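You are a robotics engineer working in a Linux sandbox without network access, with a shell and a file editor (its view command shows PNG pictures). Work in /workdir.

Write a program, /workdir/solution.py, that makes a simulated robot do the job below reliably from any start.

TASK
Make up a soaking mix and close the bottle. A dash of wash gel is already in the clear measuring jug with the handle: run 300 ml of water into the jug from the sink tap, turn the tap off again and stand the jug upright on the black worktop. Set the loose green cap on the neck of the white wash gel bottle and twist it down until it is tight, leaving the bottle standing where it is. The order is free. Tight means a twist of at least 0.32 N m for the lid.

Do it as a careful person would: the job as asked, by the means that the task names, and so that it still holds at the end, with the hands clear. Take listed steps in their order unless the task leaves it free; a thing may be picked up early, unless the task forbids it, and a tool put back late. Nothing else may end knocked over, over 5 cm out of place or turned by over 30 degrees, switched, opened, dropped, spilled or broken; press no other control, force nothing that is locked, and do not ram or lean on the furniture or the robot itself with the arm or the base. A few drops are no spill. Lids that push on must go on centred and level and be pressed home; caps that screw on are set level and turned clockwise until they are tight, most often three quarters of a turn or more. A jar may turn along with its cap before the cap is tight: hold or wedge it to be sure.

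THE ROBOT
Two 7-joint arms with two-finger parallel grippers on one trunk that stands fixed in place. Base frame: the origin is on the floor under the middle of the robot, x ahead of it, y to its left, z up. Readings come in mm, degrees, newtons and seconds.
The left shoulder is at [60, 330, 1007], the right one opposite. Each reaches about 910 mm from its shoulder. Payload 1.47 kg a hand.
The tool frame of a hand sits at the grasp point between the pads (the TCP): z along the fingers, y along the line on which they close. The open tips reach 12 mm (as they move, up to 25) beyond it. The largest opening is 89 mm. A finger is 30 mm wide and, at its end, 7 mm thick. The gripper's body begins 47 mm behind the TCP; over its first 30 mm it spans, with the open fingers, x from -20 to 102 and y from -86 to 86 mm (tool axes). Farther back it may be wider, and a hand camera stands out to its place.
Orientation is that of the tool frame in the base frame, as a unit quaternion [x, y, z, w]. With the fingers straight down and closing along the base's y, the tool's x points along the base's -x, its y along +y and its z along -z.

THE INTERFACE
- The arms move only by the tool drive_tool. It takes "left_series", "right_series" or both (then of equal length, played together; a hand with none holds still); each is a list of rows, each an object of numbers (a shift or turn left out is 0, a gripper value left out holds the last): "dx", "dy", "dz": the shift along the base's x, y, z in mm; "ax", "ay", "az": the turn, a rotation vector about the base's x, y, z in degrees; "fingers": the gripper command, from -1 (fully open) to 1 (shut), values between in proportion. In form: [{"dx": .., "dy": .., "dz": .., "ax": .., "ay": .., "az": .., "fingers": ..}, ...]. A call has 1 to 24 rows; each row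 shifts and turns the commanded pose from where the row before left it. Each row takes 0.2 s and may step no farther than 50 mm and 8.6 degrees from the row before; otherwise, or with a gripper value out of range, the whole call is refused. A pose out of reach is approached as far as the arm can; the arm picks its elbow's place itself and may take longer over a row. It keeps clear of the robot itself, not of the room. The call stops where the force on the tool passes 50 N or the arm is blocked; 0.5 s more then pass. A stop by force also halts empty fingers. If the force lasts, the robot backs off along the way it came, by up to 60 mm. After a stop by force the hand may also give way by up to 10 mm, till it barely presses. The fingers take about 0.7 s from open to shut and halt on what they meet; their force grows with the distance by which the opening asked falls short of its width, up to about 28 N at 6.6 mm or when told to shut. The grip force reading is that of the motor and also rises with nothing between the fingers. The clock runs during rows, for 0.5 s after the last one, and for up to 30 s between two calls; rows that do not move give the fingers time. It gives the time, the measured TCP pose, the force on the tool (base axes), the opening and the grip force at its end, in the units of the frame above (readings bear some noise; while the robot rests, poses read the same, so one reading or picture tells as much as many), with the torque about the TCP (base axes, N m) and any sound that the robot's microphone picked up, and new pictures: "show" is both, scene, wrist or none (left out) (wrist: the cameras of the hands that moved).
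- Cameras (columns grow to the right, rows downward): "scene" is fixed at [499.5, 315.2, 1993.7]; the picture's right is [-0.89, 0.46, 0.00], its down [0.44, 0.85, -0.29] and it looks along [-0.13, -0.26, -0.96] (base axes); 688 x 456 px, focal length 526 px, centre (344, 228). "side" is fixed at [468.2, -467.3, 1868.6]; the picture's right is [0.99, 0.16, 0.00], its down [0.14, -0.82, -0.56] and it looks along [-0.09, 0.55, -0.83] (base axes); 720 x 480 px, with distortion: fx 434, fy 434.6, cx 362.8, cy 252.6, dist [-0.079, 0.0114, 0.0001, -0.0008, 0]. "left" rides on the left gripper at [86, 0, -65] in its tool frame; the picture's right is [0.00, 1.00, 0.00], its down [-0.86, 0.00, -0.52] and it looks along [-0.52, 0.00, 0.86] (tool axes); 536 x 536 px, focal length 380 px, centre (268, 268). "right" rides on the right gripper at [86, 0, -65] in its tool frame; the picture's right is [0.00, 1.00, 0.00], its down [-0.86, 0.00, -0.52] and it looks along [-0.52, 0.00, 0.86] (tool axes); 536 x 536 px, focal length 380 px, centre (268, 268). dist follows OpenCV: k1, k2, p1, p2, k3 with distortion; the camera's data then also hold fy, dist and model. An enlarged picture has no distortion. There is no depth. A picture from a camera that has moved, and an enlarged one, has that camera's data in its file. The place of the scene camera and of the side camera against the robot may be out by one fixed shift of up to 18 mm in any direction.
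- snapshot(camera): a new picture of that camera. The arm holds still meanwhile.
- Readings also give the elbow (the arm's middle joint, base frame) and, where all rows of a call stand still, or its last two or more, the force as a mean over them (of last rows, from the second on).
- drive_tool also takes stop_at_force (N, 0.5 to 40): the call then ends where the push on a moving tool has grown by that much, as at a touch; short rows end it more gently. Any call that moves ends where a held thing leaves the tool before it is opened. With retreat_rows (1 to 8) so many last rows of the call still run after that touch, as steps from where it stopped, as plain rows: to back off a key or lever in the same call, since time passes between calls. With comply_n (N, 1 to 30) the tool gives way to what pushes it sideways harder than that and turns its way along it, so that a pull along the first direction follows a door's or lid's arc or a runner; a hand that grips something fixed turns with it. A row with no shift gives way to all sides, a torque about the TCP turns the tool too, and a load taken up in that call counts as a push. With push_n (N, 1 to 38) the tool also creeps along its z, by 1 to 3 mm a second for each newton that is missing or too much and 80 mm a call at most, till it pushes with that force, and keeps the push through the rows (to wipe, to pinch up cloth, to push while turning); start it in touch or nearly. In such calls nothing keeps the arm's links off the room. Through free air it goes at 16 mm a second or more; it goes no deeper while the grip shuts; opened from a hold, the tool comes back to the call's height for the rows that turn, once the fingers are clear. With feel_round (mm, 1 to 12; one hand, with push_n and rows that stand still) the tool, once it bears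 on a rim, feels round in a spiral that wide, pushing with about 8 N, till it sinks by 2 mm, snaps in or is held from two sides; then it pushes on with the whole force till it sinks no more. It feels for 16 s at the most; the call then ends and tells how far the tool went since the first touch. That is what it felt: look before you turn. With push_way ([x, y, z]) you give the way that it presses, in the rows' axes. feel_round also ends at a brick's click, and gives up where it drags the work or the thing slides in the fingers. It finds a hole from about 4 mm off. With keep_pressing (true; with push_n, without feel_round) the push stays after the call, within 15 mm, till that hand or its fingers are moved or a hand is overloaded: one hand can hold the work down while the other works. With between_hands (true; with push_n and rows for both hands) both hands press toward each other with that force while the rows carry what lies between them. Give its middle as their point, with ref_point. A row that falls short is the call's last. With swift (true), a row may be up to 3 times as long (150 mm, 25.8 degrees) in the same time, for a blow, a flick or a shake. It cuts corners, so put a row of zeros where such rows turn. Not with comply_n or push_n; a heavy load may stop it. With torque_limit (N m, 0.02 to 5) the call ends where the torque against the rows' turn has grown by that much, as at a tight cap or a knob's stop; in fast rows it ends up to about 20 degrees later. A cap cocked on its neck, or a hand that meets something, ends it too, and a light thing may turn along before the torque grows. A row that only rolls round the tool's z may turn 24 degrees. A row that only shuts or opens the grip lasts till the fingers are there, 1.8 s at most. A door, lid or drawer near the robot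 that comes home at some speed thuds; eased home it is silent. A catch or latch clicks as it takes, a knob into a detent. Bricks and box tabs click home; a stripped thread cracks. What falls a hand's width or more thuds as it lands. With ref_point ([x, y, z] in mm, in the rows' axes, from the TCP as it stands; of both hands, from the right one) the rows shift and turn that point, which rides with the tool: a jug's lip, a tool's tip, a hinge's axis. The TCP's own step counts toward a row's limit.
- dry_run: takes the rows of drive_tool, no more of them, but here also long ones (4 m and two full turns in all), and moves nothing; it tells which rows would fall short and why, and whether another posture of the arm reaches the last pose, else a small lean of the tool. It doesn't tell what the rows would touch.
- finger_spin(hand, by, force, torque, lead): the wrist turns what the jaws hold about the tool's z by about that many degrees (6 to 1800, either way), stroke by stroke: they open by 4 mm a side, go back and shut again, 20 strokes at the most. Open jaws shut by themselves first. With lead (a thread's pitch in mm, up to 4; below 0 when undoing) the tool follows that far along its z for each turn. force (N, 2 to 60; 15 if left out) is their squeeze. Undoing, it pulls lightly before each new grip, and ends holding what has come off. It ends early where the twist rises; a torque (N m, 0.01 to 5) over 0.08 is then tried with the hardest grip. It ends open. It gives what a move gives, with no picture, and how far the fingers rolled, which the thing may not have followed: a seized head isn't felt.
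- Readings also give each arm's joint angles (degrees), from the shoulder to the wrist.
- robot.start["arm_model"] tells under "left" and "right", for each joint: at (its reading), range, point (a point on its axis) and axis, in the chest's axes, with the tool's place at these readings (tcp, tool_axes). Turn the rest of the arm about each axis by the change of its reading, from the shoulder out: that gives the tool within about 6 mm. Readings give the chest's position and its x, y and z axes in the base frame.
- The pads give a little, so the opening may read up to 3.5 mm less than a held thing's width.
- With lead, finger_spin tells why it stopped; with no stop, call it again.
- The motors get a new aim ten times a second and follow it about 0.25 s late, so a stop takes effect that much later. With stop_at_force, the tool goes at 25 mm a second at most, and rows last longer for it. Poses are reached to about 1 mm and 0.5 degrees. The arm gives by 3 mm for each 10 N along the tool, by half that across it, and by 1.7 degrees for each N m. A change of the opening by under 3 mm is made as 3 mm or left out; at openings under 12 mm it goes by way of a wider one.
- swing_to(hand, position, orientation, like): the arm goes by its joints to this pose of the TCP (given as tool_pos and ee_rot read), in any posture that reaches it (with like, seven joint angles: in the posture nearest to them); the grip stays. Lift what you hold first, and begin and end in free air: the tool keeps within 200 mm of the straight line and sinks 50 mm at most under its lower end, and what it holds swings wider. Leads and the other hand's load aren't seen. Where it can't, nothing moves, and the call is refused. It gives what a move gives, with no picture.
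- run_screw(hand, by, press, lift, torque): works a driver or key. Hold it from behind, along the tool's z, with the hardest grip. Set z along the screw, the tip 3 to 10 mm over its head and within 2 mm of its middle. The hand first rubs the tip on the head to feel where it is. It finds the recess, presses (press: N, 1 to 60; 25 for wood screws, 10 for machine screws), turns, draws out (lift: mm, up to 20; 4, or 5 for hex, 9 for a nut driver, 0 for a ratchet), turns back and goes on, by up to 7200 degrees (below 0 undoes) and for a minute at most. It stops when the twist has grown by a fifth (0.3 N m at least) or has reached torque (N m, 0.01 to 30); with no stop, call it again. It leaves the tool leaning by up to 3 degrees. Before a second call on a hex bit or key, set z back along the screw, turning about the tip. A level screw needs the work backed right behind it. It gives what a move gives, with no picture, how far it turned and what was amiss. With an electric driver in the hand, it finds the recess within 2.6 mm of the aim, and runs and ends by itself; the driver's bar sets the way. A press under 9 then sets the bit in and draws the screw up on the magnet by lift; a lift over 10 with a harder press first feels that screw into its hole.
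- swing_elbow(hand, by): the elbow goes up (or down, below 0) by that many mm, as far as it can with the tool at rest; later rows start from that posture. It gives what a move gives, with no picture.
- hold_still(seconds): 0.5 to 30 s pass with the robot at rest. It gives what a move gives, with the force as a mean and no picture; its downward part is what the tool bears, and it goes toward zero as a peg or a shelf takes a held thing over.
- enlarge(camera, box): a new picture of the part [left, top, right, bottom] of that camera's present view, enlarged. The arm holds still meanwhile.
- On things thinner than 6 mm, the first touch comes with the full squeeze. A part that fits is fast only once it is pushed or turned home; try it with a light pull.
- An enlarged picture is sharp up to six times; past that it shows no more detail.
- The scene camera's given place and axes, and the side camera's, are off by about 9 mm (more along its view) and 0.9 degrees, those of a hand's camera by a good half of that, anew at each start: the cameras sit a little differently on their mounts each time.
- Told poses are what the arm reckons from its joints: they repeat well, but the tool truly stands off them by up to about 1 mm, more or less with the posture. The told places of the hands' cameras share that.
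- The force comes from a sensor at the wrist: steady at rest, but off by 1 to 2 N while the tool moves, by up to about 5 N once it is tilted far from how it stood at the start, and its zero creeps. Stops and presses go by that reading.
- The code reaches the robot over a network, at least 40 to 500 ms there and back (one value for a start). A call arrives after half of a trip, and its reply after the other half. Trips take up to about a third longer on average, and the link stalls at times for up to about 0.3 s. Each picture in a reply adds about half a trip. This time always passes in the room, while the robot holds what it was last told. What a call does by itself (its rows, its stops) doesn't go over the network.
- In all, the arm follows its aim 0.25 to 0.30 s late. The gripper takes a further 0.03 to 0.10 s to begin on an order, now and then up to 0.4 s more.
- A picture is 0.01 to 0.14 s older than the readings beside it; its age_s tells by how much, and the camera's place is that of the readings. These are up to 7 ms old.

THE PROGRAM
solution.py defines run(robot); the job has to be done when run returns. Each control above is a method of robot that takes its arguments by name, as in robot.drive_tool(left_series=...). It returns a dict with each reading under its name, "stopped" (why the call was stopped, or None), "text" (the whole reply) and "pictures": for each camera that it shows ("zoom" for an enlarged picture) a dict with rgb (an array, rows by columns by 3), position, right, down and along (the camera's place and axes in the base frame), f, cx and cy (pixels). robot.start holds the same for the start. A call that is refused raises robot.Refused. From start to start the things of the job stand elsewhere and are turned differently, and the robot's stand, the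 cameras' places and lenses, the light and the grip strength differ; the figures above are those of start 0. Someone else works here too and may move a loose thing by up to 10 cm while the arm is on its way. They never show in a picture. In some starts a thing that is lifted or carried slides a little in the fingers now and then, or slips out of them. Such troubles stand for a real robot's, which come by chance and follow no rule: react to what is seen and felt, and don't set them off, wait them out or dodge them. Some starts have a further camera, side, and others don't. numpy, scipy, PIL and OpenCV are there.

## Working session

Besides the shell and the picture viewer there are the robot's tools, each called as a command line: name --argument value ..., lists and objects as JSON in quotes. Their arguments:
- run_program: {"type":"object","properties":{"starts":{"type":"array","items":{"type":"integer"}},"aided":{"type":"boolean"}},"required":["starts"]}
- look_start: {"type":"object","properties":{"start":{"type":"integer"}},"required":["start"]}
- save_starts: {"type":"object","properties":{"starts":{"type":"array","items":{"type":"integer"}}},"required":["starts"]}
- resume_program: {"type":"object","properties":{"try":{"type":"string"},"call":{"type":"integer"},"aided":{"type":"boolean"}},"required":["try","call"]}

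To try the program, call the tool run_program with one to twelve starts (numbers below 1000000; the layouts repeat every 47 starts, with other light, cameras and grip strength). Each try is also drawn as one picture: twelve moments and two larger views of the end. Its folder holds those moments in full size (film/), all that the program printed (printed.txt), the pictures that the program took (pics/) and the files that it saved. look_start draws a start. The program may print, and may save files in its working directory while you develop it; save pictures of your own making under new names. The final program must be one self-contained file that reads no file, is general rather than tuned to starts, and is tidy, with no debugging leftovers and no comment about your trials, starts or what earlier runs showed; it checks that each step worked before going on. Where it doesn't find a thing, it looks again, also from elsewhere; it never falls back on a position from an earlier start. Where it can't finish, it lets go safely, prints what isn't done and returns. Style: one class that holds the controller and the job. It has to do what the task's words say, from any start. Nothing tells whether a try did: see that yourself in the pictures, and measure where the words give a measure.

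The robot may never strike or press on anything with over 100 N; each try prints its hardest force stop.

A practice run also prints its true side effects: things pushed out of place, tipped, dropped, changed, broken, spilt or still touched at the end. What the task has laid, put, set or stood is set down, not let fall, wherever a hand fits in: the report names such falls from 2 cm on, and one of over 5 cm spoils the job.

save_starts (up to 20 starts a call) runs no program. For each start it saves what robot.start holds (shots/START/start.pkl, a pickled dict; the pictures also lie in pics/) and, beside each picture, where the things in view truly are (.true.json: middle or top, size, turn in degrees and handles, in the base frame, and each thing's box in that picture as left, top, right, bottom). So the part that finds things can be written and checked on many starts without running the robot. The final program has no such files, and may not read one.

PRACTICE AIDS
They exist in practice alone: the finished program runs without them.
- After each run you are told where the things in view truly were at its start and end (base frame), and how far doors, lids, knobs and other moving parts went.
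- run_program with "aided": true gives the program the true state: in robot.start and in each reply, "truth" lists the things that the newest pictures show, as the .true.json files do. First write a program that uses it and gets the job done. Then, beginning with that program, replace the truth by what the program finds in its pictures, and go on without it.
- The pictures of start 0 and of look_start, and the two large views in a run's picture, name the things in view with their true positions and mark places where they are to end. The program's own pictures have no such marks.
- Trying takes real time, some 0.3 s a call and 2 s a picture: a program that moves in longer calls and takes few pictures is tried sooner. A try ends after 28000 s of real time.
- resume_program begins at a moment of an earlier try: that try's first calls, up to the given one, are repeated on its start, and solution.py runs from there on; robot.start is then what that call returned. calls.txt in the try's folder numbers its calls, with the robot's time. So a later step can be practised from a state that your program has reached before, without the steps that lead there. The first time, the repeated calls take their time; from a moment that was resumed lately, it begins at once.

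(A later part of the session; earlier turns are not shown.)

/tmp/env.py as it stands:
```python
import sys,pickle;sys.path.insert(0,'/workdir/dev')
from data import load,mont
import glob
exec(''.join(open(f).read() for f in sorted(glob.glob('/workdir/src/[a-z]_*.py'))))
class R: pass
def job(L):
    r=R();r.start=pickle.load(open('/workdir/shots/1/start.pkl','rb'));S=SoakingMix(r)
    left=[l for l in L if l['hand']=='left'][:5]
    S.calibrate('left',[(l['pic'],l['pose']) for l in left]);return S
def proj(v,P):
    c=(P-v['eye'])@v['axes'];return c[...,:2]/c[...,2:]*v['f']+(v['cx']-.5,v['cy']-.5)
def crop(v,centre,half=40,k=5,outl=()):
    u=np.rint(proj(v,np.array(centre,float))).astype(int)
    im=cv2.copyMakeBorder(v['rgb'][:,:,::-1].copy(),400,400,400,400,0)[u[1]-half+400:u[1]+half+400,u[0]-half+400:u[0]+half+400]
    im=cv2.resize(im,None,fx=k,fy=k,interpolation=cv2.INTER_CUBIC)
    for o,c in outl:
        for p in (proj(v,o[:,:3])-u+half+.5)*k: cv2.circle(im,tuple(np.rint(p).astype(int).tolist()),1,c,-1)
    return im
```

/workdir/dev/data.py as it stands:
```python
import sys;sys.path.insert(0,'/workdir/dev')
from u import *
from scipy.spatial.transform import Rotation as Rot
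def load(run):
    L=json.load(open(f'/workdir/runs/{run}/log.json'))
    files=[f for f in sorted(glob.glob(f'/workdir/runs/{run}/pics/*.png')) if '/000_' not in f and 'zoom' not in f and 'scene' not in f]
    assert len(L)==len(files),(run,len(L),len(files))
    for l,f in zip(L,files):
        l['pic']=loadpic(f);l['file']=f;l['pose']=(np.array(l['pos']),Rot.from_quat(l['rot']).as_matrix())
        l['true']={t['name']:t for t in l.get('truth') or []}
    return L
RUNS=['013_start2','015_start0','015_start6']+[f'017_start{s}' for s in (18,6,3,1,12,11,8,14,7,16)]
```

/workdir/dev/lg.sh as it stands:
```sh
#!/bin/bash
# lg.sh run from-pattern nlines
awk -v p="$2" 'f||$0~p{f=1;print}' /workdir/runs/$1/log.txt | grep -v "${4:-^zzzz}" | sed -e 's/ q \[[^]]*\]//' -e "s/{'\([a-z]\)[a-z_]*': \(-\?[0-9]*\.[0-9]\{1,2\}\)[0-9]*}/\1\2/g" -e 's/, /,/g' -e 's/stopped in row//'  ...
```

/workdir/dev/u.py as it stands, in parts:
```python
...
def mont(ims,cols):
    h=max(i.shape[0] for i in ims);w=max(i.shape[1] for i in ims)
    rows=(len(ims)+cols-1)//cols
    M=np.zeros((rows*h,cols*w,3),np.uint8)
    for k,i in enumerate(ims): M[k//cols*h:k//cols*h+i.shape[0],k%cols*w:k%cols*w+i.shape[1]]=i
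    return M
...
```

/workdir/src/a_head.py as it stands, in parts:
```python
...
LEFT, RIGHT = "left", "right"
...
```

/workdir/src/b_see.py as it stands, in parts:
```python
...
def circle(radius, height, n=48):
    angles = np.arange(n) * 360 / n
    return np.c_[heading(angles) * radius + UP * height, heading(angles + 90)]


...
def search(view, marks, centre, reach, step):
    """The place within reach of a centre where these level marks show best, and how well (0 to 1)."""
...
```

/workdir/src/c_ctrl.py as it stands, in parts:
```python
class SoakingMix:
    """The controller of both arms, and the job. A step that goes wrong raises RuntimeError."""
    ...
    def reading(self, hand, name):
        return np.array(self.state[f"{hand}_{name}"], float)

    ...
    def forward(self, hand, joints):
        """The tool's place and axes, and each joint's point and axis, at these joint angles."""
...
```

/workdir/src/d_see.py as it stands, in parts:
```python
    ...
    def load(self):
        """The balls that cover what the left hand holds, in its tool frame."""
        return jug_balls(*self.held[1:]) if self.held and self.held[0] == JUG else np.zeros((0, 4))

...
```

run_program --starts '[4,5,6,7,8,9,10,11,12,13,14,18]' --aided true

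```text
start 4: the program ran to its end; ended at 170 s after 106 calls; force stops 0; side effects: none; picture: runs/026_start4/film.png
truly, at the start (base frame, mm): measuring jug middle [579.0, 36.0, 985.0], turned 37.0 degrees; black worktop top [680.0, 600.0, 920.0], turned -90.0 degrees; wash gel bottle middle [508.0, 296.0, 1019.0], turned -175.0 degrees
truly, at the end (base frame, mm): measuring jug middle [591.0, 99.0, 985.0], turned 62.0 degrees; black worktop top [680.0, 600.0, 920.0], turned -90.0 degrees; wash gel bottle middle [508.0, 296.0, 1019.0], turned -175.0 degrees; sink tap middle [824.0, -333.0, 997.0], turned to 0.0 degrees (shut 0.0, open 50.0)
truly, parts that move: sink tap turns from 0 (shut) to 50 (open) degrees: -0 at the start, -0 to 7.7 on the way, 0 at the end
close_bottle: the cap does not go over the neck
close_bottle: the left hand finds no free way
close_bottle: the left hand finds no free way
close_bottle: the left hand finds no free way
close_bottle: the left hand finds no free way
close_bottle: the left hand finds no free way
close_bottle: the left hand finds no free way
close_bottle: the left hand finds no free way
Water in the jug: 293 ml. Twist on the cap: 0.00 N m.
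Not done: the cap

start 5: the program ran to its end; ended at 324 s after 179 calls; force stops 0; side effects: none; picture: runs/026_start5/film.png
truly, at the start (base frame, mm): measuring jug middle [494.0, 7.0, 985.0], turned -65.0 degrees; wash gel bottle middle [520.0, 167.0, 1019.0], turned -59.0 degrees
truly, at the end (base frame, mm): measuring jug middle [793.0, 77.0, 985.0], turned -19.0 degrees; wash gel bottle middle [520.0, 169.0, 1019.0], turned -60.0 degrees; lid middle [520.0, 169.0, 1114.0], turned -8.0 degrees; sink tap middle [774.0, -333.0, 997.0], turned to -0.0 degrees (shut 0.0, open 50.0); laundry soap bar middle [805.0, -435.0, 969.0], turned -95.0 degrees
truly, parts that move: sink tap turns from 0 (shut) to 50 (open) degrees: -0 at the start, -0 to 6.8 on the way, -0 at the end; tumble dryer programme dial turns from -144 (shut) to 144 (open) degrees: 0 at the start, 0 to 0 on the way, 0 at the end
Water in the jug: 296 ml. Twist on the cap: 0.45 N m.

start 6: the program ran to its end; ended at 321 s after 210 calls; force stops 0; side effects: none; picture: runs/026_start6/film.png
truly, at the start (base frame, mm): measuring jug middle [610.0, 103.0, 985.0], turned -96.0 degrees; black worktop top [630.0, 700.0, 920.0], turned -90.0 degrees; wash gel bottle middle [699.0, 413.0, 1019.0], turned 37.0 degrees; lid middle [570.0, 400.0, 928.0], turned -90.0 degrees
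truly, at the end (base frame, mm): measuring jug middle [471.0, 554.0, 985.0], turned 31.0 degrees; black worktop top [630.0, 700.0, 920.0], turned -90.0 degrees; wash gel bottle middle [701.0, 416.0, 1019.0], turned 13.0 degrees; lid middle [701.0, 416.0, 1114.0], turned 9.0 degrees; sink tap middle [774.0, -233.0, 997.0], turned to -0.0 degrees (shut 0.0, open 50.0); laundry soap bar middle [805.0, -335.0, 969.0], turned -95.0 degrees
truly, parts that move: sink tap turns from 0 (shut) to 50 (open) degrees: -0 at the start, -0 to 8 on the way, -0 at the end
Water in the jug: 324 ml. Twist on the cap: 0.33 N m.

start 7: the program ran to its end; ended at 882 s after 549 calls; force stops 0; side effects: none; picture: runs/026_start7/film.png
truly, at the start (base frame, mm): measuring jug middle [353.0, 121.0, 985.0], turned 87.0 degrees; wash gel bottle middle [435.0, 445.0, 1019.0], turned -15.0 degrees
truly, at the end (base frame, mm): measuring jug middle [477.0, 101.0, 985.0], turned 112.0 degrees; wash gel bottle middle [418.0, 453.0, 1019.0], turned 81.0 degrees; lid middle [418.0, 453.0, 1114.0], turned 126.0 degrees; sink tap middle [724.0, -333.0, 997.0], turned to 0.1 degrees (shut 0.0, open 50.0); laundry soap bar middle [755.0, -435.0, 969.0], turned -95.0 degrees; soap dish middle [755.0, -425.0, 935.0], turned -98.0 degrees
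truly, parts that move: sink tap turns from 0 (shut) to 50 (open) degrees: -0 at the start, -0 to 10 on the way, 0.1 at the end; tumble dryer programme dial turns from -144 (shut) to 144 (open) degrees: 0 at the start, 0 to 0 on the way, 0 at the end
close_bottle: the cap took a twist of only 0.30 N m
close_bottle: the cap took a twist of only 0.31 N m
close_bottle: the cap took a twist of only 0.29 N m
close_bottle: the cap took a twist of only 0.29 N m
close_bottle: the cap took a twist of only 0.26 N m
close_bottle: the cap took a twist of only 0.27 N m
close_bottle: the cap took a twist of only 0.30 N m
close_bottle: the cap took a twist of only 0.26 N m
Water in the jug: 294 ml. Twist on the cap: 0.31 N m.
Not done: the cap

start 8: the program ran to its end; ended at 323 s after 162 calls; force stops 0; side effects: none; picture: runs/026_start8/film.png
truly, at the start (base frame, mm): measuring jug middle [448.0, 74.0, 985.0], turned 98.0 degrees; black worktop top [630.0, 650.0, 920.0], turned -90.0 degrees; wash gel bottle middle [580.0, 55.0, 1019.0], turned -131.0 degrees; lid middle [570.0, 350.0, 928.0], turned -90.0 degrees
truly, at the end (base frame, mm): measuring jug middle [451.0, 192.0, 985.0], turned 117.0 degrees; black worktop top [630.0, 650.0, 920.0], turned -90.0 degrees; wash gel bottle middle [579.0, 56.0, 1019.0], turned -132.0 degrees; sink tap middle [774.0, -283.0, 997.0], turned to 0.0 degrees (shut 0.0, open 50.0); lid middle [579.0, 56.0, 1114.0], turned -22.0 degrees; laundry soap bar middle [805.0, -385.0, 969.0], turned -95.0 degrees
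truly, parts that move: sink tap turns from 0 (shut) to 50 (open) degrees: -0 at the start, -0 to 9.1 on the way, 0 at the end
Water in the jug: 296 ml. Twist on the cap: 0.47 N m.

start 9: the program ran to its end; ended at 267 s after 176 calls; force stops 0; side effects: none; picture: runs/026_start9/film.png
truly, at the start (base frame, mm): measuring jug middle [595.0, 75.0, 985.0], turned -20.0 degrees; wash gel bottle middle [445.0, 351.0, 1019.0], turned -108.0 degrees
truly, at the end (base frame, mm): measuring jug middle [552.0, 184.0, 985.0], turned 12.0 degrees; wash gel bottle middle [442.0, 351.0, 1019.0], turned -108.0 degrees; lid middle [442.0, 351.0, 1114.0], turned 0.0 degrees; sink tap middle [774.0, -233.0, 997.0], turned to -0.0 degrees (shut 0.0, open 50.0); laundry soap bar middle [805.0, -335.0, 969.0], turned -95.0 degrees
truly, parts that move: sink tap turns from 0 (shut) to 50 (open) degrees: -0 at the start, -0 to 8.1 on the way, -0 at the end; tumble dryer programme dial turns from -144 (shut) to 144 (open) degrees: 0 at the start, 0 to 0 on the way, 0 at the end
Water in the jug: 305 ml. Twist on the cap: 0.51 N m.

start 10: the program ran to its end; ended at 408 s after 241 calls; force stops 1, the hardest at 50 N; side effects: none; picture: runs/026_start10/film.png
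truly, at the start (base frame, mm): measuring jug middle [573.0, 5.0, 985.0], turned 120.0 degrees; wash gel bottle middle [546.0, 389.0, 1019.0], turned 57.0 degrees; lid middle [570.0, 300.0, 928.0], turned -90.0 degrees; dosing cup middle [666.0, 150.0, 955.0], turned -90.0 degrees
truly, at the end (base frame, mm): measuring jug middle [532.0, 91.0, 985.0], turned 137.0 degrees; wash gel bottle middle [544.0, 390.0, 1019.0], turned 57.0 degrees; lid middle [544.0, 390.0, 1116.0], turned 156.0 degrees; sink tap middle [774.0, -333.0, 997.0], turned to -0.0 degrees (shut 0.0, open 50.0); laundry soap bar middle [805.0, -435.0, 969.0], turned -95.0 degrees
truly, parts that move: sink tap turns from 0 (shut) to 50 (open) degrees: -0 at the start, -0 to 8.1 on the way, -0 at the end
close_bottle: the right hand did not arrive: stopped in row 3 (right hand): the force on the tool passed its limit at 50 N (the readings are from after the stop); the commanded pose is now the measured one
close_bottle: the right hand did not arrive: stopped in row 19 (right hand): the arm was blocked; the commanded pose is now the measured one
close_bottle: the right hand did not arrive: stopped in row 19 (right hand): the arm was blocked; the commanded pose is now the measured one
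close_bottle: the right hand did not arrive: stopped in row 11 (right hand): the arm was blocked; the commanded pose is now the measured one
close_bottle: the right hand did not arrive: stopped in row 1 (right hand): the arm was blocked; the commanded pose is now the measured one
close_bottle: the right hand did not arrive: stopped in row 1 (right hand): the arm was blocked (forearm on something outside); the commanded pose is now the measured one
close_bottle: the right hand did not arrive: stopped in row 1 (right hand): the arm was blocked (forearm on something outside); the commanded pose is now the measured one
close_bottle: the right hand did not arrive: stopped in row 1 (right hand): the arm was blocked; the commanded pose is now the measured one
Water in the jug: 293 ml. Twist on the cap: 0.00 N m.
Not done: the cap

start 11: the program ran to its end; ended at 308 s after 167 calls; force stops 0; side effects: none; picture: runs/026_start11/film.png
truly, at the start (base frame, mm): measuring jug middle [636.0, 12.0, 985.0], turned 146.0 degrees; wash gel bottle middle [333.0, 4.0, 1019.0], turned 65.0 degrees; dosing cup middle [614.0, 150.0, 955.0], turned -90.0 degrees; lid middle [520.0, 300.0, 928.0], turned -90.0 degrees
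truly, at the end (base frame, mm): measuring jug middle [389.0, 177.0, 985.0], turned 151.0 degrees; wash gel bottle middle [331.0, 4.0, 1019.0], turned 64.0 degrees; sink tap middle [724.0, -333.0, 997.0], turned to 0.0 degrees (shut 0.0, open 50.0); laundry soap bar middle [755.0, -435.0, 969.0], turned -95.0 degrees; lid middle [331.0, 4.0, 1114.0], turned -33.0 degrees; soap dish middle [755.0, -425.0, 935.0], turned -98.0 degrees
truly, parts that move: sink tap turns from 0 (shut) to 50 (open) degrees: -0 at the start, -0 to 9.2 on the way, 0 at the end
Water in the jug: 300 ml. Twist on the cap: 0.51 N m.

start 12: the program ran to its end; ended at 351 s after 187 calls; force stops 0; side effects: none; picture: runs/026_start12/film.png
truly, at the start (base frame, mm): measuring jug middle [639.0, 65.0, 985.0], turned -115.0 degrees; wash gel bottle middle [671.0, 341.0, 1019.0], turned 64.0 degrees
truly, at the end (base frame, mm): measuring jug middle [472.0, 501.0, 985.0], turned 20.0 degrees; wash gel bottle middle [670.0, 341.0, 1019.0], turned 64.0 degrees; lid middle [670.0, 341.0, 1114.0], turned -39.0 degrees; sink tap middle [774.0, -283.0, 997.0], turned to -0.0 degrees (shut 0.0, open 50.0); laundry soap bar middle [805.0, -385.0, 969.0], turned -95.0 degrees
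truly, parts that move: sink tap turns from 0 (shut) to 50 (open) degrees: -0 at the start, -0 to 9 on the way, -0 at the end; tumble dryer start key slides from 0 (shut) to 3 (open) mm: -0 at the start, -0 to -0 on the way, -0 at the end; tumble dryer buzzer key slides from 0 (shut) to 3 (open) mm: -0 at the start, -0 to -0 on the way, -0 at the end; tumble dryer time key slides from 0 (shut) to 3 (open) mm: -0 at the start, -0 to -0 on the way, -0 at the end; tumble dryer level key slides from 0 (shut) to 3 (open) mm: -0 at the start, -0 to -0 on the way, -0 at the end; tumble dryer delay key slides from 0 (shut) to 3 (open) mm: -0 at the start, -0 to -0 on the way, -0 at the end; tumble dryer programme dial turns from -144 (shut) to 144 (open) degrees: 0 at the start, 0 to 0 on the way, 0 at the end
Water in the jug: 317 ml. Twist on the cap: 0.52 N m.

start 13: the program ran to its end; ended at 307 s after 200 calls; force stops 0; side effects: none; picture: runs/026_start13/film.png
truly, at the start (base frame, mm): measuring jug middle [393.0, 69.0, 985.0], turned 90.0 degrees; black worktop top [630.0, 650.0, 920.0], turned -90.0 degrees; wash gel bottle middle [472.0, 211.0, 1019.0], turned -148.0 degrees; dosing cup middle [618.0, 200.0, 955.0], turned -90.0 degrees; lid middle [570.0, 350.0, 928.0], turned -90.0 degrees; tumble dryer power key middle [354.0, 174.0, 808.0], slid to -0.0 (shut 0.0, open 3.0)
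truly, at the end (base frame, mm): measuring jug middle [763.0, 151.0, 985.0], turned 124.0 degrees; black worktop top [630.0, 650.0, 920.0], turned -90.0 degrees; wash gel bottle middle [472.0, 212.0, 1019.0], turned -148.0 degrees; lid middle [472.0, 212.0, 1114.0], turned -7.0 degrees; sink tap middle [774.0, -283.0, 997.0], turned to -0.0 degrees (shut 0.0, open 50.0); laundry soap bar middle [805.0, -385.0, 969.0], turned -95.0 degrees
truly, parts that move: tumble dryer power key slides from 0 (shut) to 3 (open) mm: -0 at the start, -0 to -0 on the way, -0 at the end; sink tap turns from 0 (shut) to 50 (open) degrees: -0 at the start, -0 to 6.6 on the way, -0 at the end
Water in the jug: 303 ml. Twist on the cap: 0.40 N m.

start 14: the program ran to its end; ended at 282 s after 180 calls; force stops 0; side effects: none; picture: runs/026_start14/film.png
truly, at the start (base frame, mm): measuring jug middle [688.0, -35.0, 985.0], turned -82.0 degrees; wash gel bottle middle [607.0, 131.0, 1019.0], turned 75.0 degrees
truly, at the end (base frame, mm): measuring jug middle [408.0, 147.0, 985.0], turned -53.0 degrees; wash gel bottle middle [607.0, 132.0, 1019.0], turned 75.0 degrees; sink tap middle [724.0, -333.0, 997.0], turned to -0.0 degrees (shut 0.0, open 50.0); lid middle [607.0, 132.0, 1114.0], turned -8.0 degrees; laundry soap bar middle [755.0, -435.0, 969.0], turned -95.0 degrees; soap dish middle [755.0, -425.0, 935.0], turned -98.0 degrees
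truly, parts that move: sink tap turns from 0 (shut) to 50 (open) degrees: -0 at the start, -0 to 7.4 on the way, -0 at the end
Water in the jug: 297 ml. Twist on the cap: 0.48 N m.

start 18: the program ran to its end; ended at 311 s after 189 calls; force stops 0; side effects: none; picture: runs/026_start18/film.png
truly, at the start (base frame, mm): measuring jug middle [723.0, 50.0, 985.0], turned 37.0 degrees; wash gel bottle middle [717.0, 407.0, 1019.0], turned 159.0 degrees; lid middle [570.0, 350.0, 928.0], turned -90.0 degrees; tumble dryer power key middle [354.0, 173.0, 808.0], slid to -0.0 (shut 0.0, open 3.0)
truly, at the end (base frame, mm): measuring jug middle [705.0, 154.0, 985.0], turned 69.0 degrees; wash gel bottle middle [718.0, 408.0, 1019.0], turned 134.0 degrees; lid middle [718.0, 408.0, 1114.0], turned -10.0 degrees; sink tap middle [774.0, -283.0, 997.0], turned to 0.0 degrees (shut 0.0, open 50.0); laundry soap bar middle [805.0, -385.0, 969.0], turned -95.0 degrees
truly, parts that move: tumble dryer power key slides from 0 (shut) to 3 (open) mm: -0 at the start, -0 to -0 on the way, -0 at the end; sink tap turns from 0 (shut) to 50 (open) degrees: -0 at the start, -0 to 10 on the way, 0 at the end
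Water in the jug: 301 ml. Twist on the cap: 0.35 N m.
```

```bash
cd /workdir; cat /tmp/fake.out | cut -c1-330 | head -40; dev/lg.sh 026_start4 '>> take_cap' 40 'settled\|PIC\|locate' | cut -c1-190
```

```text
[('jug t40', 160), ('held', 111), ('turn t0 s100', 104), ('cap t0', 84), ('cap t15', 39), ('palm t12 s84', 30), ('cap t25', 24), ('turn t15 s100', 22), ('turn t25 s70', 11), ('turn t25 s100', 9), ('cap t35', 8), ('palm t32 s84', 6), ('cap t45', 5), ('IK!move/withdraw', 5), ('turn t25 s45', 5), ('palm t22 s84', 4), ('palm t22 s49
dist [ 811.   966.  1521.4 2060. ] cpu [ 2.8   6.52 24.  ]
3 {'tap': [840, -276], 'cap': [620, 300], 'jug': [726, -8, -39], 'bot': [611, 186], 'cup': [784, 216]} ['jug t40', 'cap t0', 'IK!move/withdraw', 'turn t0 s100', 'held'] [] 1582 1.8
26 {'tap': [840, -226], 'cap': [620, 350], 'jug': [531, 33, 77], 'bot': [715, 288], 'cup': [799, 118]} ['jug t40', 'cap t15', 'IK!move/withdraw', 'turn t25 s100', 'held'] [] 1137 4.5
39 {'tap': [840, -226], 'cap': [620, 350], 'jug': [539, 104, 100], 'bot': [712, 385], 'cup': [759, 119]} ['jug t40', 'cap t15', 'IK!move/withdraw', 'turn t25 s100', 'palm t22 s49 R968'] [] 1209 3.0
66 {'tap': [840, -176], 'cap': [620, 400], 'jug': [659, 88, 59], 'bot': [758, 389], 'cup': [837, 183]} ['jug t40', 'cap t25', 'turn t25 s45'] ['close_bottle: the palm does not get onto the cap', 'Not done: the cap'] 1192 9.3
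111 {'tap': [790, -276], 'cap': [570, 300], 'jug': [456, 73, 57], 'bot': [649, 47], 'cup': [803, 276]} ['jug t40', 'cap t15', 'IK!move/withdraw', 'turn t25 s100', 'held'] [] 894 6.3
116 {'tap': [740, -276], 'cap': [520, 300], 'jug': [462, 72, -66], 'bot': [392, 413], 'cup': [800, 30]} ['jug t40', 'cap t0', 'turn t0 s100', 'palm t12 s84 R815'] [] 795 6.5
120 {'tap': [740, -176], 'cap': [520, 400], 'jug': [563, 233, 140], 'bot': [629, 391], 'cup': [810, 156]} ['jug t40', 'cap t0', 'IK!move/withdraw', 'turn t0 s100', 'palm t12 s84 R919'] [] 1299 2.7
132 {'tap': [840, -276], 'cap': [620, 300], 'jug': [520, 125, -106], 'bot': [763, 2], 'cup': [840, 185]} ['jug t40', 'cap t45', 'turn t45 s70'] ['close_bottle: the palm does not get onto the cap', 'Not done: the cap'] 963 24.0
135 {'tap': [790, -226], 'cap': [570, 350], 'jug': [524, 219, 42], 'bot': [471, 361], 'cup': [699, 155]} ['jug t40', 'cap t25', 'turn t0 s100', 'held'] ['clear_hands: the right hand finds no free way'] 963 2.2
151 {'tap': [840, -226], 'cap': [620, 350], 'jug': [609, 116, -168], 'bot': [762, 306], 'cup': [730, 123]} ['jug t40', 'cap t25', 'turn t35 s70'] ['close_bottle: the palm does not get onto the cap', 'Not done: the cap'] 1233 11.9
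159 {'tap': [840, -176], 'cap': [620, 400], 'jug': [665, 143, -76], 'bot': [777, 266], 'cup': [920, 360]} ['jug t40', 'cap t35', 'turn t35 s70'] ['close_bottle: the palm does not get onto the cap', 'Not done: the cap'] 977 13.0
>> take_cap
>> plan_cap
<< plan_cap (-33.13335554900923,0) cpu 0.3 water 292.6
 142.6 l n=1 f-0.30 [388.3,117.4,1316.3] F [-0.7,-0.8,-0.2] T [0.1,-0.09,0.07] g 58.4 0.0 
 147.4 l n=19 [618.0,300.0,1007.4] F [-0.3,0.0,0.9] T [0.01,-0.05,0.0] g 58.4 0.0 
 152.1 l n=13 s6.0 [620.5,299.4,946.6] F [0.0,0.0,0.3] T [0.0,0.01,-0.01] g 58.4 0.1 
 153.4 l n=1 f1.0 [620.5,299.4,946.8] F [-0.1,0.2,0.1] T [-0.02,0.0,-0.01] g 37.2 23.7 
 155.3 l n=5 [621.4,299.6,1006.9] F [-0.2,0.0,0.1] T [0.0,-0.04,-0.01] g 37.2 24.6 
<< take_cap None cpu 0.5 water 292.6
>> set_cap_on
>> set_down
>> plan_stand
<< plan_stand (array([660.49208314,242.05424994, 24.64199896]),(array([660.59224296,241.65855038,94 cpu 0.0 water 292.6
 157.6 l n=4 [660.1,241.6,978.8] F [-0.1,0.4,0.0] T [-0.06,-0.02,-0.01] g 37.2 23.7 
 162.2 l n=24 s3.0 [660.2,241.6,946.8] F [0.1,-0.1,0.7] T [0.04,0.02,-0.01] g 37.2 24.0 STOP 20 the force on the tool changed by as much as was asked; the commanded pose 
 163.4 l n=1 f-0.33 [660.2,241.5,946.8] F [0.2,-0.3,0.3] T [0.05,0.03,-0.01] g 59.6 0.2 
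 165.1 l n=5 [659.9,241.7,1011.8] F [0.0,-0.1,-0.1] T [0.02,-0.02,-0.01] g 59.6 0.1 
<< set_down None cpu 0.1 water 292.6
!! set_cap_on RuntimeError('the cap does not go over the neck')
!! close_bottle RuntimeError('the cap does not go over the neck')
>> close_bottle
>> survey
!! survey RuntimeError('the left hand finds no free way')
!! close_bottle RuntimeError('the left hand finds no free way')
>> close_bottle
>> survey
!! survey RuntimeError('the left hand finds no free way')
!! close_bottle RuntimeError('the left hand finds no free way')
>> close_bottle
>> survey
!! survey RuntimeError('the left hand finds no free way')
!! close_bottle RuntimeError('the left hand finds no free way')
>> close_bottle
>> survey
!! survey RuntimeError('the left hand finds no free way')
!! close_bottle RuntimeError('the left hand finds no free way')
>> close_bottle
>> survey
!! survey RuntimeError('the left hand finds no free way')
!! close_bottle RuntimeError('the left hand finds no free way')
```

```bash
cd /workdir && awk '/>> hold_bottle/{f=1} f' runs/026_start10/log.txt | grep -v 'PIC\|locate\|settled' | grep ' r n=\|hold_b\|survey {' | cut -c1-260 | head -20; grep ' r n=' runs/026_start10/log.txt | head -14 | cut -c1-220 | tail -4
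```

```text
>> hold_bottle
 187.8 r n=1  {'fingers': -1.0} [546.6, -377.5, 1315.8] F [-1.1, -0.7, -0.6] T [0.1, -0.17, 0.02] g 88.7 0.0 q [21, -23, -28, 100, 19, 59, -22]  
 195.2 r n=27   [492.0, 325.8, 1046.9] F [0.1, 0.0, 0.9] T [-0.1, 0.08, 0.0] g 88.7 0.1 q [35, 57, 46, 86, 13, -53, -46]  STOP stopped in row 3 (right hand): the force on the tool passed its limit at 50 N (the readings are from after the stop); the commanded p
!! hold_bottle RuntimeError('the right hand did not arrive: stopped in row 3 (right hand): the force on the tool passed its limit at 50 N (the readings are from after the stop); the commanded pose is now the measured one')
<< survey {'tap': [793.8, -276.3, -0.2], 'cup': [667.2, 149.7, 0.0], 'bottle': [544.9, 389.1, 0.0], 'jug': [547.5, 76.5, 138.0]} cpu 0.6 water 292.6
>> hold_bottle
 221.4 r n=1  {'fingers': -1.0} [491.8, 325.8, 1046.2] F [0.0, -0.2, 0.9] T [-0.09, 0.07, 0.01] g 88.7 0.0 q [35, 57, 46, 86, 14, -53, -46]  
 226.4 r n=19   [488.6, 323.3, 1039.1] F [-0.2, -0.2, 1.0] T [-0.11, 0.08, -0.01] g 88.7 0.1 q [34, 58, 47, 88, 14, -54, -47]  STOP stopped in row 19 (right hand): the arm was blocked; the commanded pose is now the measured one
!! hold_bottle RuntimeError('the right hand did not arrive: stopped in row 19 (right hand): the arm was blocked; the commanded pose is now the measured one')
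<< survey {'tap': [793.8, -276.3, -0.2], 'cup': [667.3, 149.5, 0.0], 'bottle': [544.8, 389.2, 0.0], 'jug': [547.4, 76.5, 138.0]} cpu 0.6 water 292.6
>> hold_bottle
 252.6 r n=1  {'fingers': -1.0} [488.7, 323.2, 1039.0] F [-0.1, -0.1, 0.7] T [-0.07, 0.06, -0.01] g 88.7 0.0 q [34, 57, 47, 88, 14, -54, -47]  
 258.4 r n=19   [482.5, 328.7, 1049.8] F [0.1, -0.2, 0.7] T [-0.07, 0.06, 0.03] g 88.7 0.0 q [34, 58, 50, 87, 14, -54, -49]  STOP stopped in row 19 (right hand): the arm was blocked; the commanded pose is now the measured one
!! hold_bottle RuntimeError('the right hand did not arrive: stopped in row 19 (right hand): the arm was blocked; the commanded pose is now the measured one')
<< survey {'tap': [793.8, -276.3, -0.2], 'cup': [666.7, 149.8, 0.0], 'bottle': [544.7, 388.8, 0.0], 'jug': [546.9, 76.7, 138.0]} cpu 0.5 water 292.6
>> hold_bottle
 283.7 r n=1  {'fingers': -1.0} [482.4, 328.8, 1050.0] F [0.0, -0.2, 0.9] T [-0.09, 0.07, 0.01] g 88.7 0.2 q [34, 58, 50, 87, 14, -54, -49]  
 286.9 r n=11   [498.2, 321.4, 1049.6] F [0.0, -0.3, 0.6] T [-0.06, 0.03, 0.02] g 88.7 0.2 q [25, 60, 56, 90, 4, -49, -49]  STOP stopped in row 11 (right hand): the arm was blocked; the commanded pose is now the measured one
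!! hold_bottle RuntimeError('the right hand did not arrive: stopped in row 11 (right hand): the arm was blocked; the commanded pose is now the measured one')
<< survey {'tap': [793.8, -276.3, -0.2], 'cup': [667.2, 149.3, 0.0], 'bottle': [544.8, 389.1, 0.0], 'jug': [547.2, 76.3, 138.0]} cpu 0.5 water 292.6
 105.0 r n=5   [688.7, -387.8, 1033.8] F [-0.6, -0.3, -0.8] T [0.12, -0.1, -0.04] g 62.1 0.0 q [11, 26, -42, 99, 87, 81, -46]  
 127.0 r n=13   [546.2, -377.6, 1316.2] F [-1.0, -0.7, -0.3] T [0.08, -0.13, 0.01] g 62.1 0.1 q [21, -23, -28, 100, 19, 59, -22]  
 187.8 r n=1  {'fingers': -1.0} [546.6, -377.5, 1315.8] F [-1.1, -0.7, -0.6] T [0.1, -0.17, 0.02] g 88.7 0.0 q [21, -23, -28, 100, 19, 59, -22]  
 195.2 r n=27   [492.0, 325.8, 1046.9] F [0.1, 0.0, 0.9] T [-0.1, 0.08, 0.0] g 88.7 0.1 q [35, 57, 46, 86, 13, -53, -46]  STOP stopped in row 3 (right hand): the force on the tool passed its limit at 50 N (the readings a
```

View /workdir/runs/026_start10/film.png

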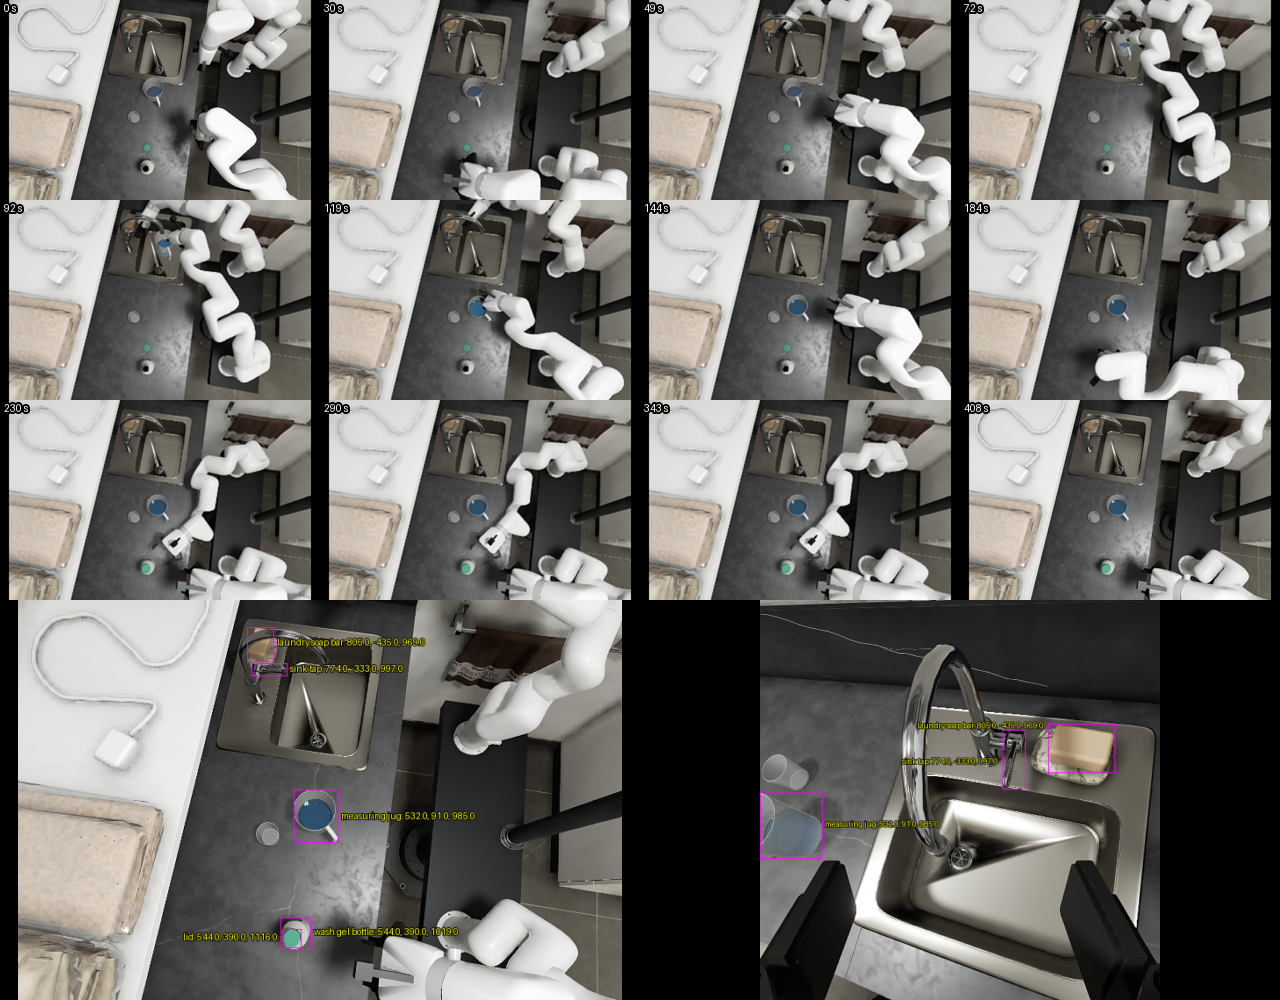

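```bash
cd /workdir && cat > /tmp/k1.py <<'E'
exec(open('/tmp/env.py').read())
import re
r=R();r.start=pickle.load(open('/workdir/shots/10/start.pkl','rb'));S=SoakingMix(r)
np.set_printoptions(suppress=True,precision=2,linewidth=150)
print(S.arms[RIGHT]['limits'])
for q in ([0,0,0,0,0,0,0],[35,57,46,86,13,-53,-46],[34,58,47,88,14,-54,-47],[25,60,56,90,4,-49,-49]):
    p,a,P,A=S.forward(RIGHT,np.array(q,float));print(q,p.round());print(np.c_[P.round(),A])
for f in sorted(glob.glob('/workdir/runs/02[26]_*/log.txt')):
    for l in open(f):
        if ' r n=' in l and "{'fingers': 1.0}" in l and float(re.search(r' g ([\d.]+)',l)[1])>55:
            q=eval(re.search(r'q (\[.*?\])',l)[1]);P=S.forward(RIGHT,np.array(q,float))[2];print(f[14:-8],q,P[3:].round().tolist())
E
python3 /tmp/k1.py; grep ' r n=' runs/026_start10/log.txt | tail -7 | cut -c1-250
```

```text
[[-175. -116. -175.   -3. -175.  -95. -175.]
 [ 175.  118.  175.  181.  175.  178.  175.]]
[0, 0, 0, 0, 0, 0, 0] [ -41. -330. 1889.]
[[  60. -330. 1007.    0.    0.    1.]
 [  60. -330. 1007.    0.    1.    0.]
 [  60. -330. 1300.    0.    0.    1.]
 [ 113. -330. 1300.    0.    1.    0.]
 [  35. -330. 1642.    0.   -0.    1.]
 [  35. -330. 1642.    0.    1.    0.]
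 [ -41. -330. 1739.    0.   -0.    1.]]
[35, 57, 46, 86, 13, -53, -46] [ 489.  328. 1053.]
[[  60.   -330.   1007.      0.      0.      1.  ]
 [  60.   -330.   1007.     -0.57    0.82    0.  ]
 [ 261.   -189.   1166.      0.69    0.48    0.54]
 [ 256.   -147.   1136.     -0.72    0.34    0.6 ]
 [ 291.    173.    995.     -0.05    0.84   -0.54]
 [ 291.    173.    995.     -0.55    0.43    0.72]
 [ 394.    212.   1050.      0.64    0.77    0.02]]
[34, 58, 47, 88, 14, -54, -47] [ 488.  322. 1030.]
[[  60.   -330.   1007.      0.      0.      1.  ]
 [  60.   -330.   1007.     -0.56    0.83    0.  ]
 [ 266.   -191.   1162.      0.7     0.47    0.53]
 [ 260.   -149.   1132.     -0.7     0.35    0.62]
 [ 286.    168.    983.     -0.08    0.82   -0.56]
 [ 286.    168.    983.     -0.51    0.45    0.73]
 [ 392.    207.   1032.      0.64    0.77   -0.02]]
[25, 60, 56, 90, 4, -49, -49] [ 497.  321. 1056.]
[[  60.   -330.   1007.      0.      0.      1.  ]
 [  60.   -330.   1007.     -0.42    0.91    0.  ]
 [ 290.   -223.   1153.      0.78    0.37    0.5 ]
 [ 285.   -177.   1128.     -0.61    0.33    0.72]
 [ 313.    149.   1001.     -0.1     0.87   -0.48]
 [ 313.    149.   1001.     -0.56    0.36    0.75]
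 [ 414.    197.   1053.      0.56    0.83    0.02]]
022_start0 [51, 36, -1, 88, 112, 62, -130] [[196.0, -164.0, 1213.0], [406.0, 87.0, 1086.0], [406.0, 87.0, 1086.0], [438.0, 196.0, 1038.0]]
026_start11 [108, -75, -80, 152, 34, 26, -111] [[196.0, -581.0, 1092.0], [328.0, -257.0, 1061.0], [328.0, -257.0, 1061.0], [372.0, -145.0, 1035.0]]
026_start12 [49, 68, -4, 32, 132, 16, -130] [[254.0, -113.0, 1068.0], [490.0, 147.0, 1085.0], [490.0, 147.0, 1085.0], [590.0, 200.0, 1037.0]]
026_start13 [51, 25, -16, 108, 116, 71, -134] [[178.0, -207.0, 1251.0], [436.0, -42.0, 1080.0], [436.0, -42.0, 1080.0], [481.0, 59.0, 1026.0]]
026_start14 [46, 31, -26, 100, 120, 74, -130] [[209.0, -208.0, 1234.0], [514.0, -115.0, 1086.0], [514.0, -115.0, 1086.0], [585.0, -26.0, 1039.0]]
026_start5 [54, 30, -30, 104, 115, 82, -129] [[190.0, -195.0, 1238.0], [485.0, -88.0, 1079.0], [485.0, -88.0, 1079.0], [535.0, 13.0, 1031.0]]
026_start8 [59, 25, -45, 116, 122, 81, -132] [[173.0, -214.0, 1257.0], [475.0, -180.0, 1082.0], [475.0, -180.0, 1082.0], [550.0, -96.0, 1031.0]]
026_start9 [57, 61, 35, 71, 37, -64, -55] [[186.0, -81.0, 1111.0], [195.0, 247.0, 987.0], [195.0, 247.0, 987.0], [310.0, 256.0, 1031.0]]
 338.3 r n=1  {'fingers': -1.0} [498.6, 322.3, 1050.5] F [-0.1, 0.1, 0.5] T [-0.04, 0.03, -0.03] g 88.7 0.0 q [25, 61, 56, 89, 4, -49, -48]  
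 339.7 r n=1   [497.1, 323.2, 1054.7] F [0.0, -0.1, 0.8] T [-0.08, 0.06, 0.0] g 88.7 0.1 q [26, 60, 55, 89, 3, -49, -48]  STOP stopped in row 1 (right hand): the arm was blocked (forearm on something outside); the commanded pose is now the measured o
 366.8 r n=1  {'fingers': -1.0} [497.2, 323.1, 1054.8] F [0.2, -0.2, 0.6] T [-0.06, 0.04, 0.03] g 88.7 0.0 q [26, 60, 55, 89, 3, -49, -48]  
 368.0 r n=1   [503.0, 319.7, 1054.0] F [-0.3, 0.1, 1.0] T [-0.09, 0.07, -0.03] g 88.7 0.2 q [27, 60, 54, 88, 5, -50, -48]  STOP stopped in row 1 (right hand): the arm was blocked (forearm on something outside); the commanded pose is now the measured
 395.0 r n=1  {'fingers': -1.0} [503.0, 319.7, 1054.1] F [-0.1, -0.3, 0.7] T [-0.07, 0.05, 0.01] g 88.7 0.1 q [27, 60, 54, 88, 5, -50, -48]  
 396.2 r n=1   [498.9, 323.3, 1049.9] F [-0.5, 0.0, 1.2] T [-0.11, 0.1, -0.05] g 88.7 0.1 q [30, 60, 53, 86, 10, -53, -50]  STOP stopped in row 1 (right hand): the arm was blocked; the commanded pose is now the measured one
 404.6 r n=32   [546.8, -378.7, 1315.7] F [-1.0, -1.0, -0.2] T [0.11, -0.14, 0.04] g 88.7 0.0 q [-21, -19, 1, 99, 38, 66, -34]  
```

```bash
cd /workdir && cat > /tmp/k2.py <<'E'
exec(open('/tmp/env.py').read())
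def arm_balls(S,hand,q):
    _,_,P,A=S.forward(hand,q)
    e,w=P[3],P[4];a5,a6,a4=A[4],A[5],A[3]
    return [(w,45,(0,0,255)),(w+50*a6,45,(0,255,0)),(w-50*a6,45,(255,0,0)),(e,55,(0,0,255)),(e+50*a4,55,(0,255,0)),(e-50*a4,55,(255,0,0)),(w-200*a5,45,(0,255,255)),(w-100*a5,45,(0,255,255)),(P[6],45,(255,0,255))]
ims=[]
for s in (0,1,2,3,4,5,6,7,8):
    r=R();r.start=pickle.load(open(f'/workdir/shots/{s}/start.pkl','rb'));S=SoakingMix(r)
    if 'side' not in r.start['pictures']: continue
    for cam in('side','scene'):
        p=r.start['pictures'][cam];ax=np.array([p['right'],p['down'],p['along']]).T
        im=cv2.resize(p['rgb'][:,:,::-1].copy(),None,fx=1,fy=1)
        for hand in(LEFT,RIGHT):
            for c,rad,col in arm_balls(S,hand,S.reading(hand,'joint angles')):
                x=(c-p['position'])@ax;u=x[:2]/x[2];r2=u@u
                if p.get('dist') is not None: u=u*(1+p['dist'][0]*r2+p['dist'][1]*r2*r2)
                cv2.circle(im,tuple(np.rint(u*p['f']+(p['cx'],p['cy'])).astype(int).tolist()),int(rad*p['f']/np.linalg.norm(x)),col,1)
        ims.append(im)
    if len(ims)>=4:break
cv2.imwrite('/tmp/a.png',mont(ims,2))
E
python3 /tmp/k2.py
```

```text
(no output)
```

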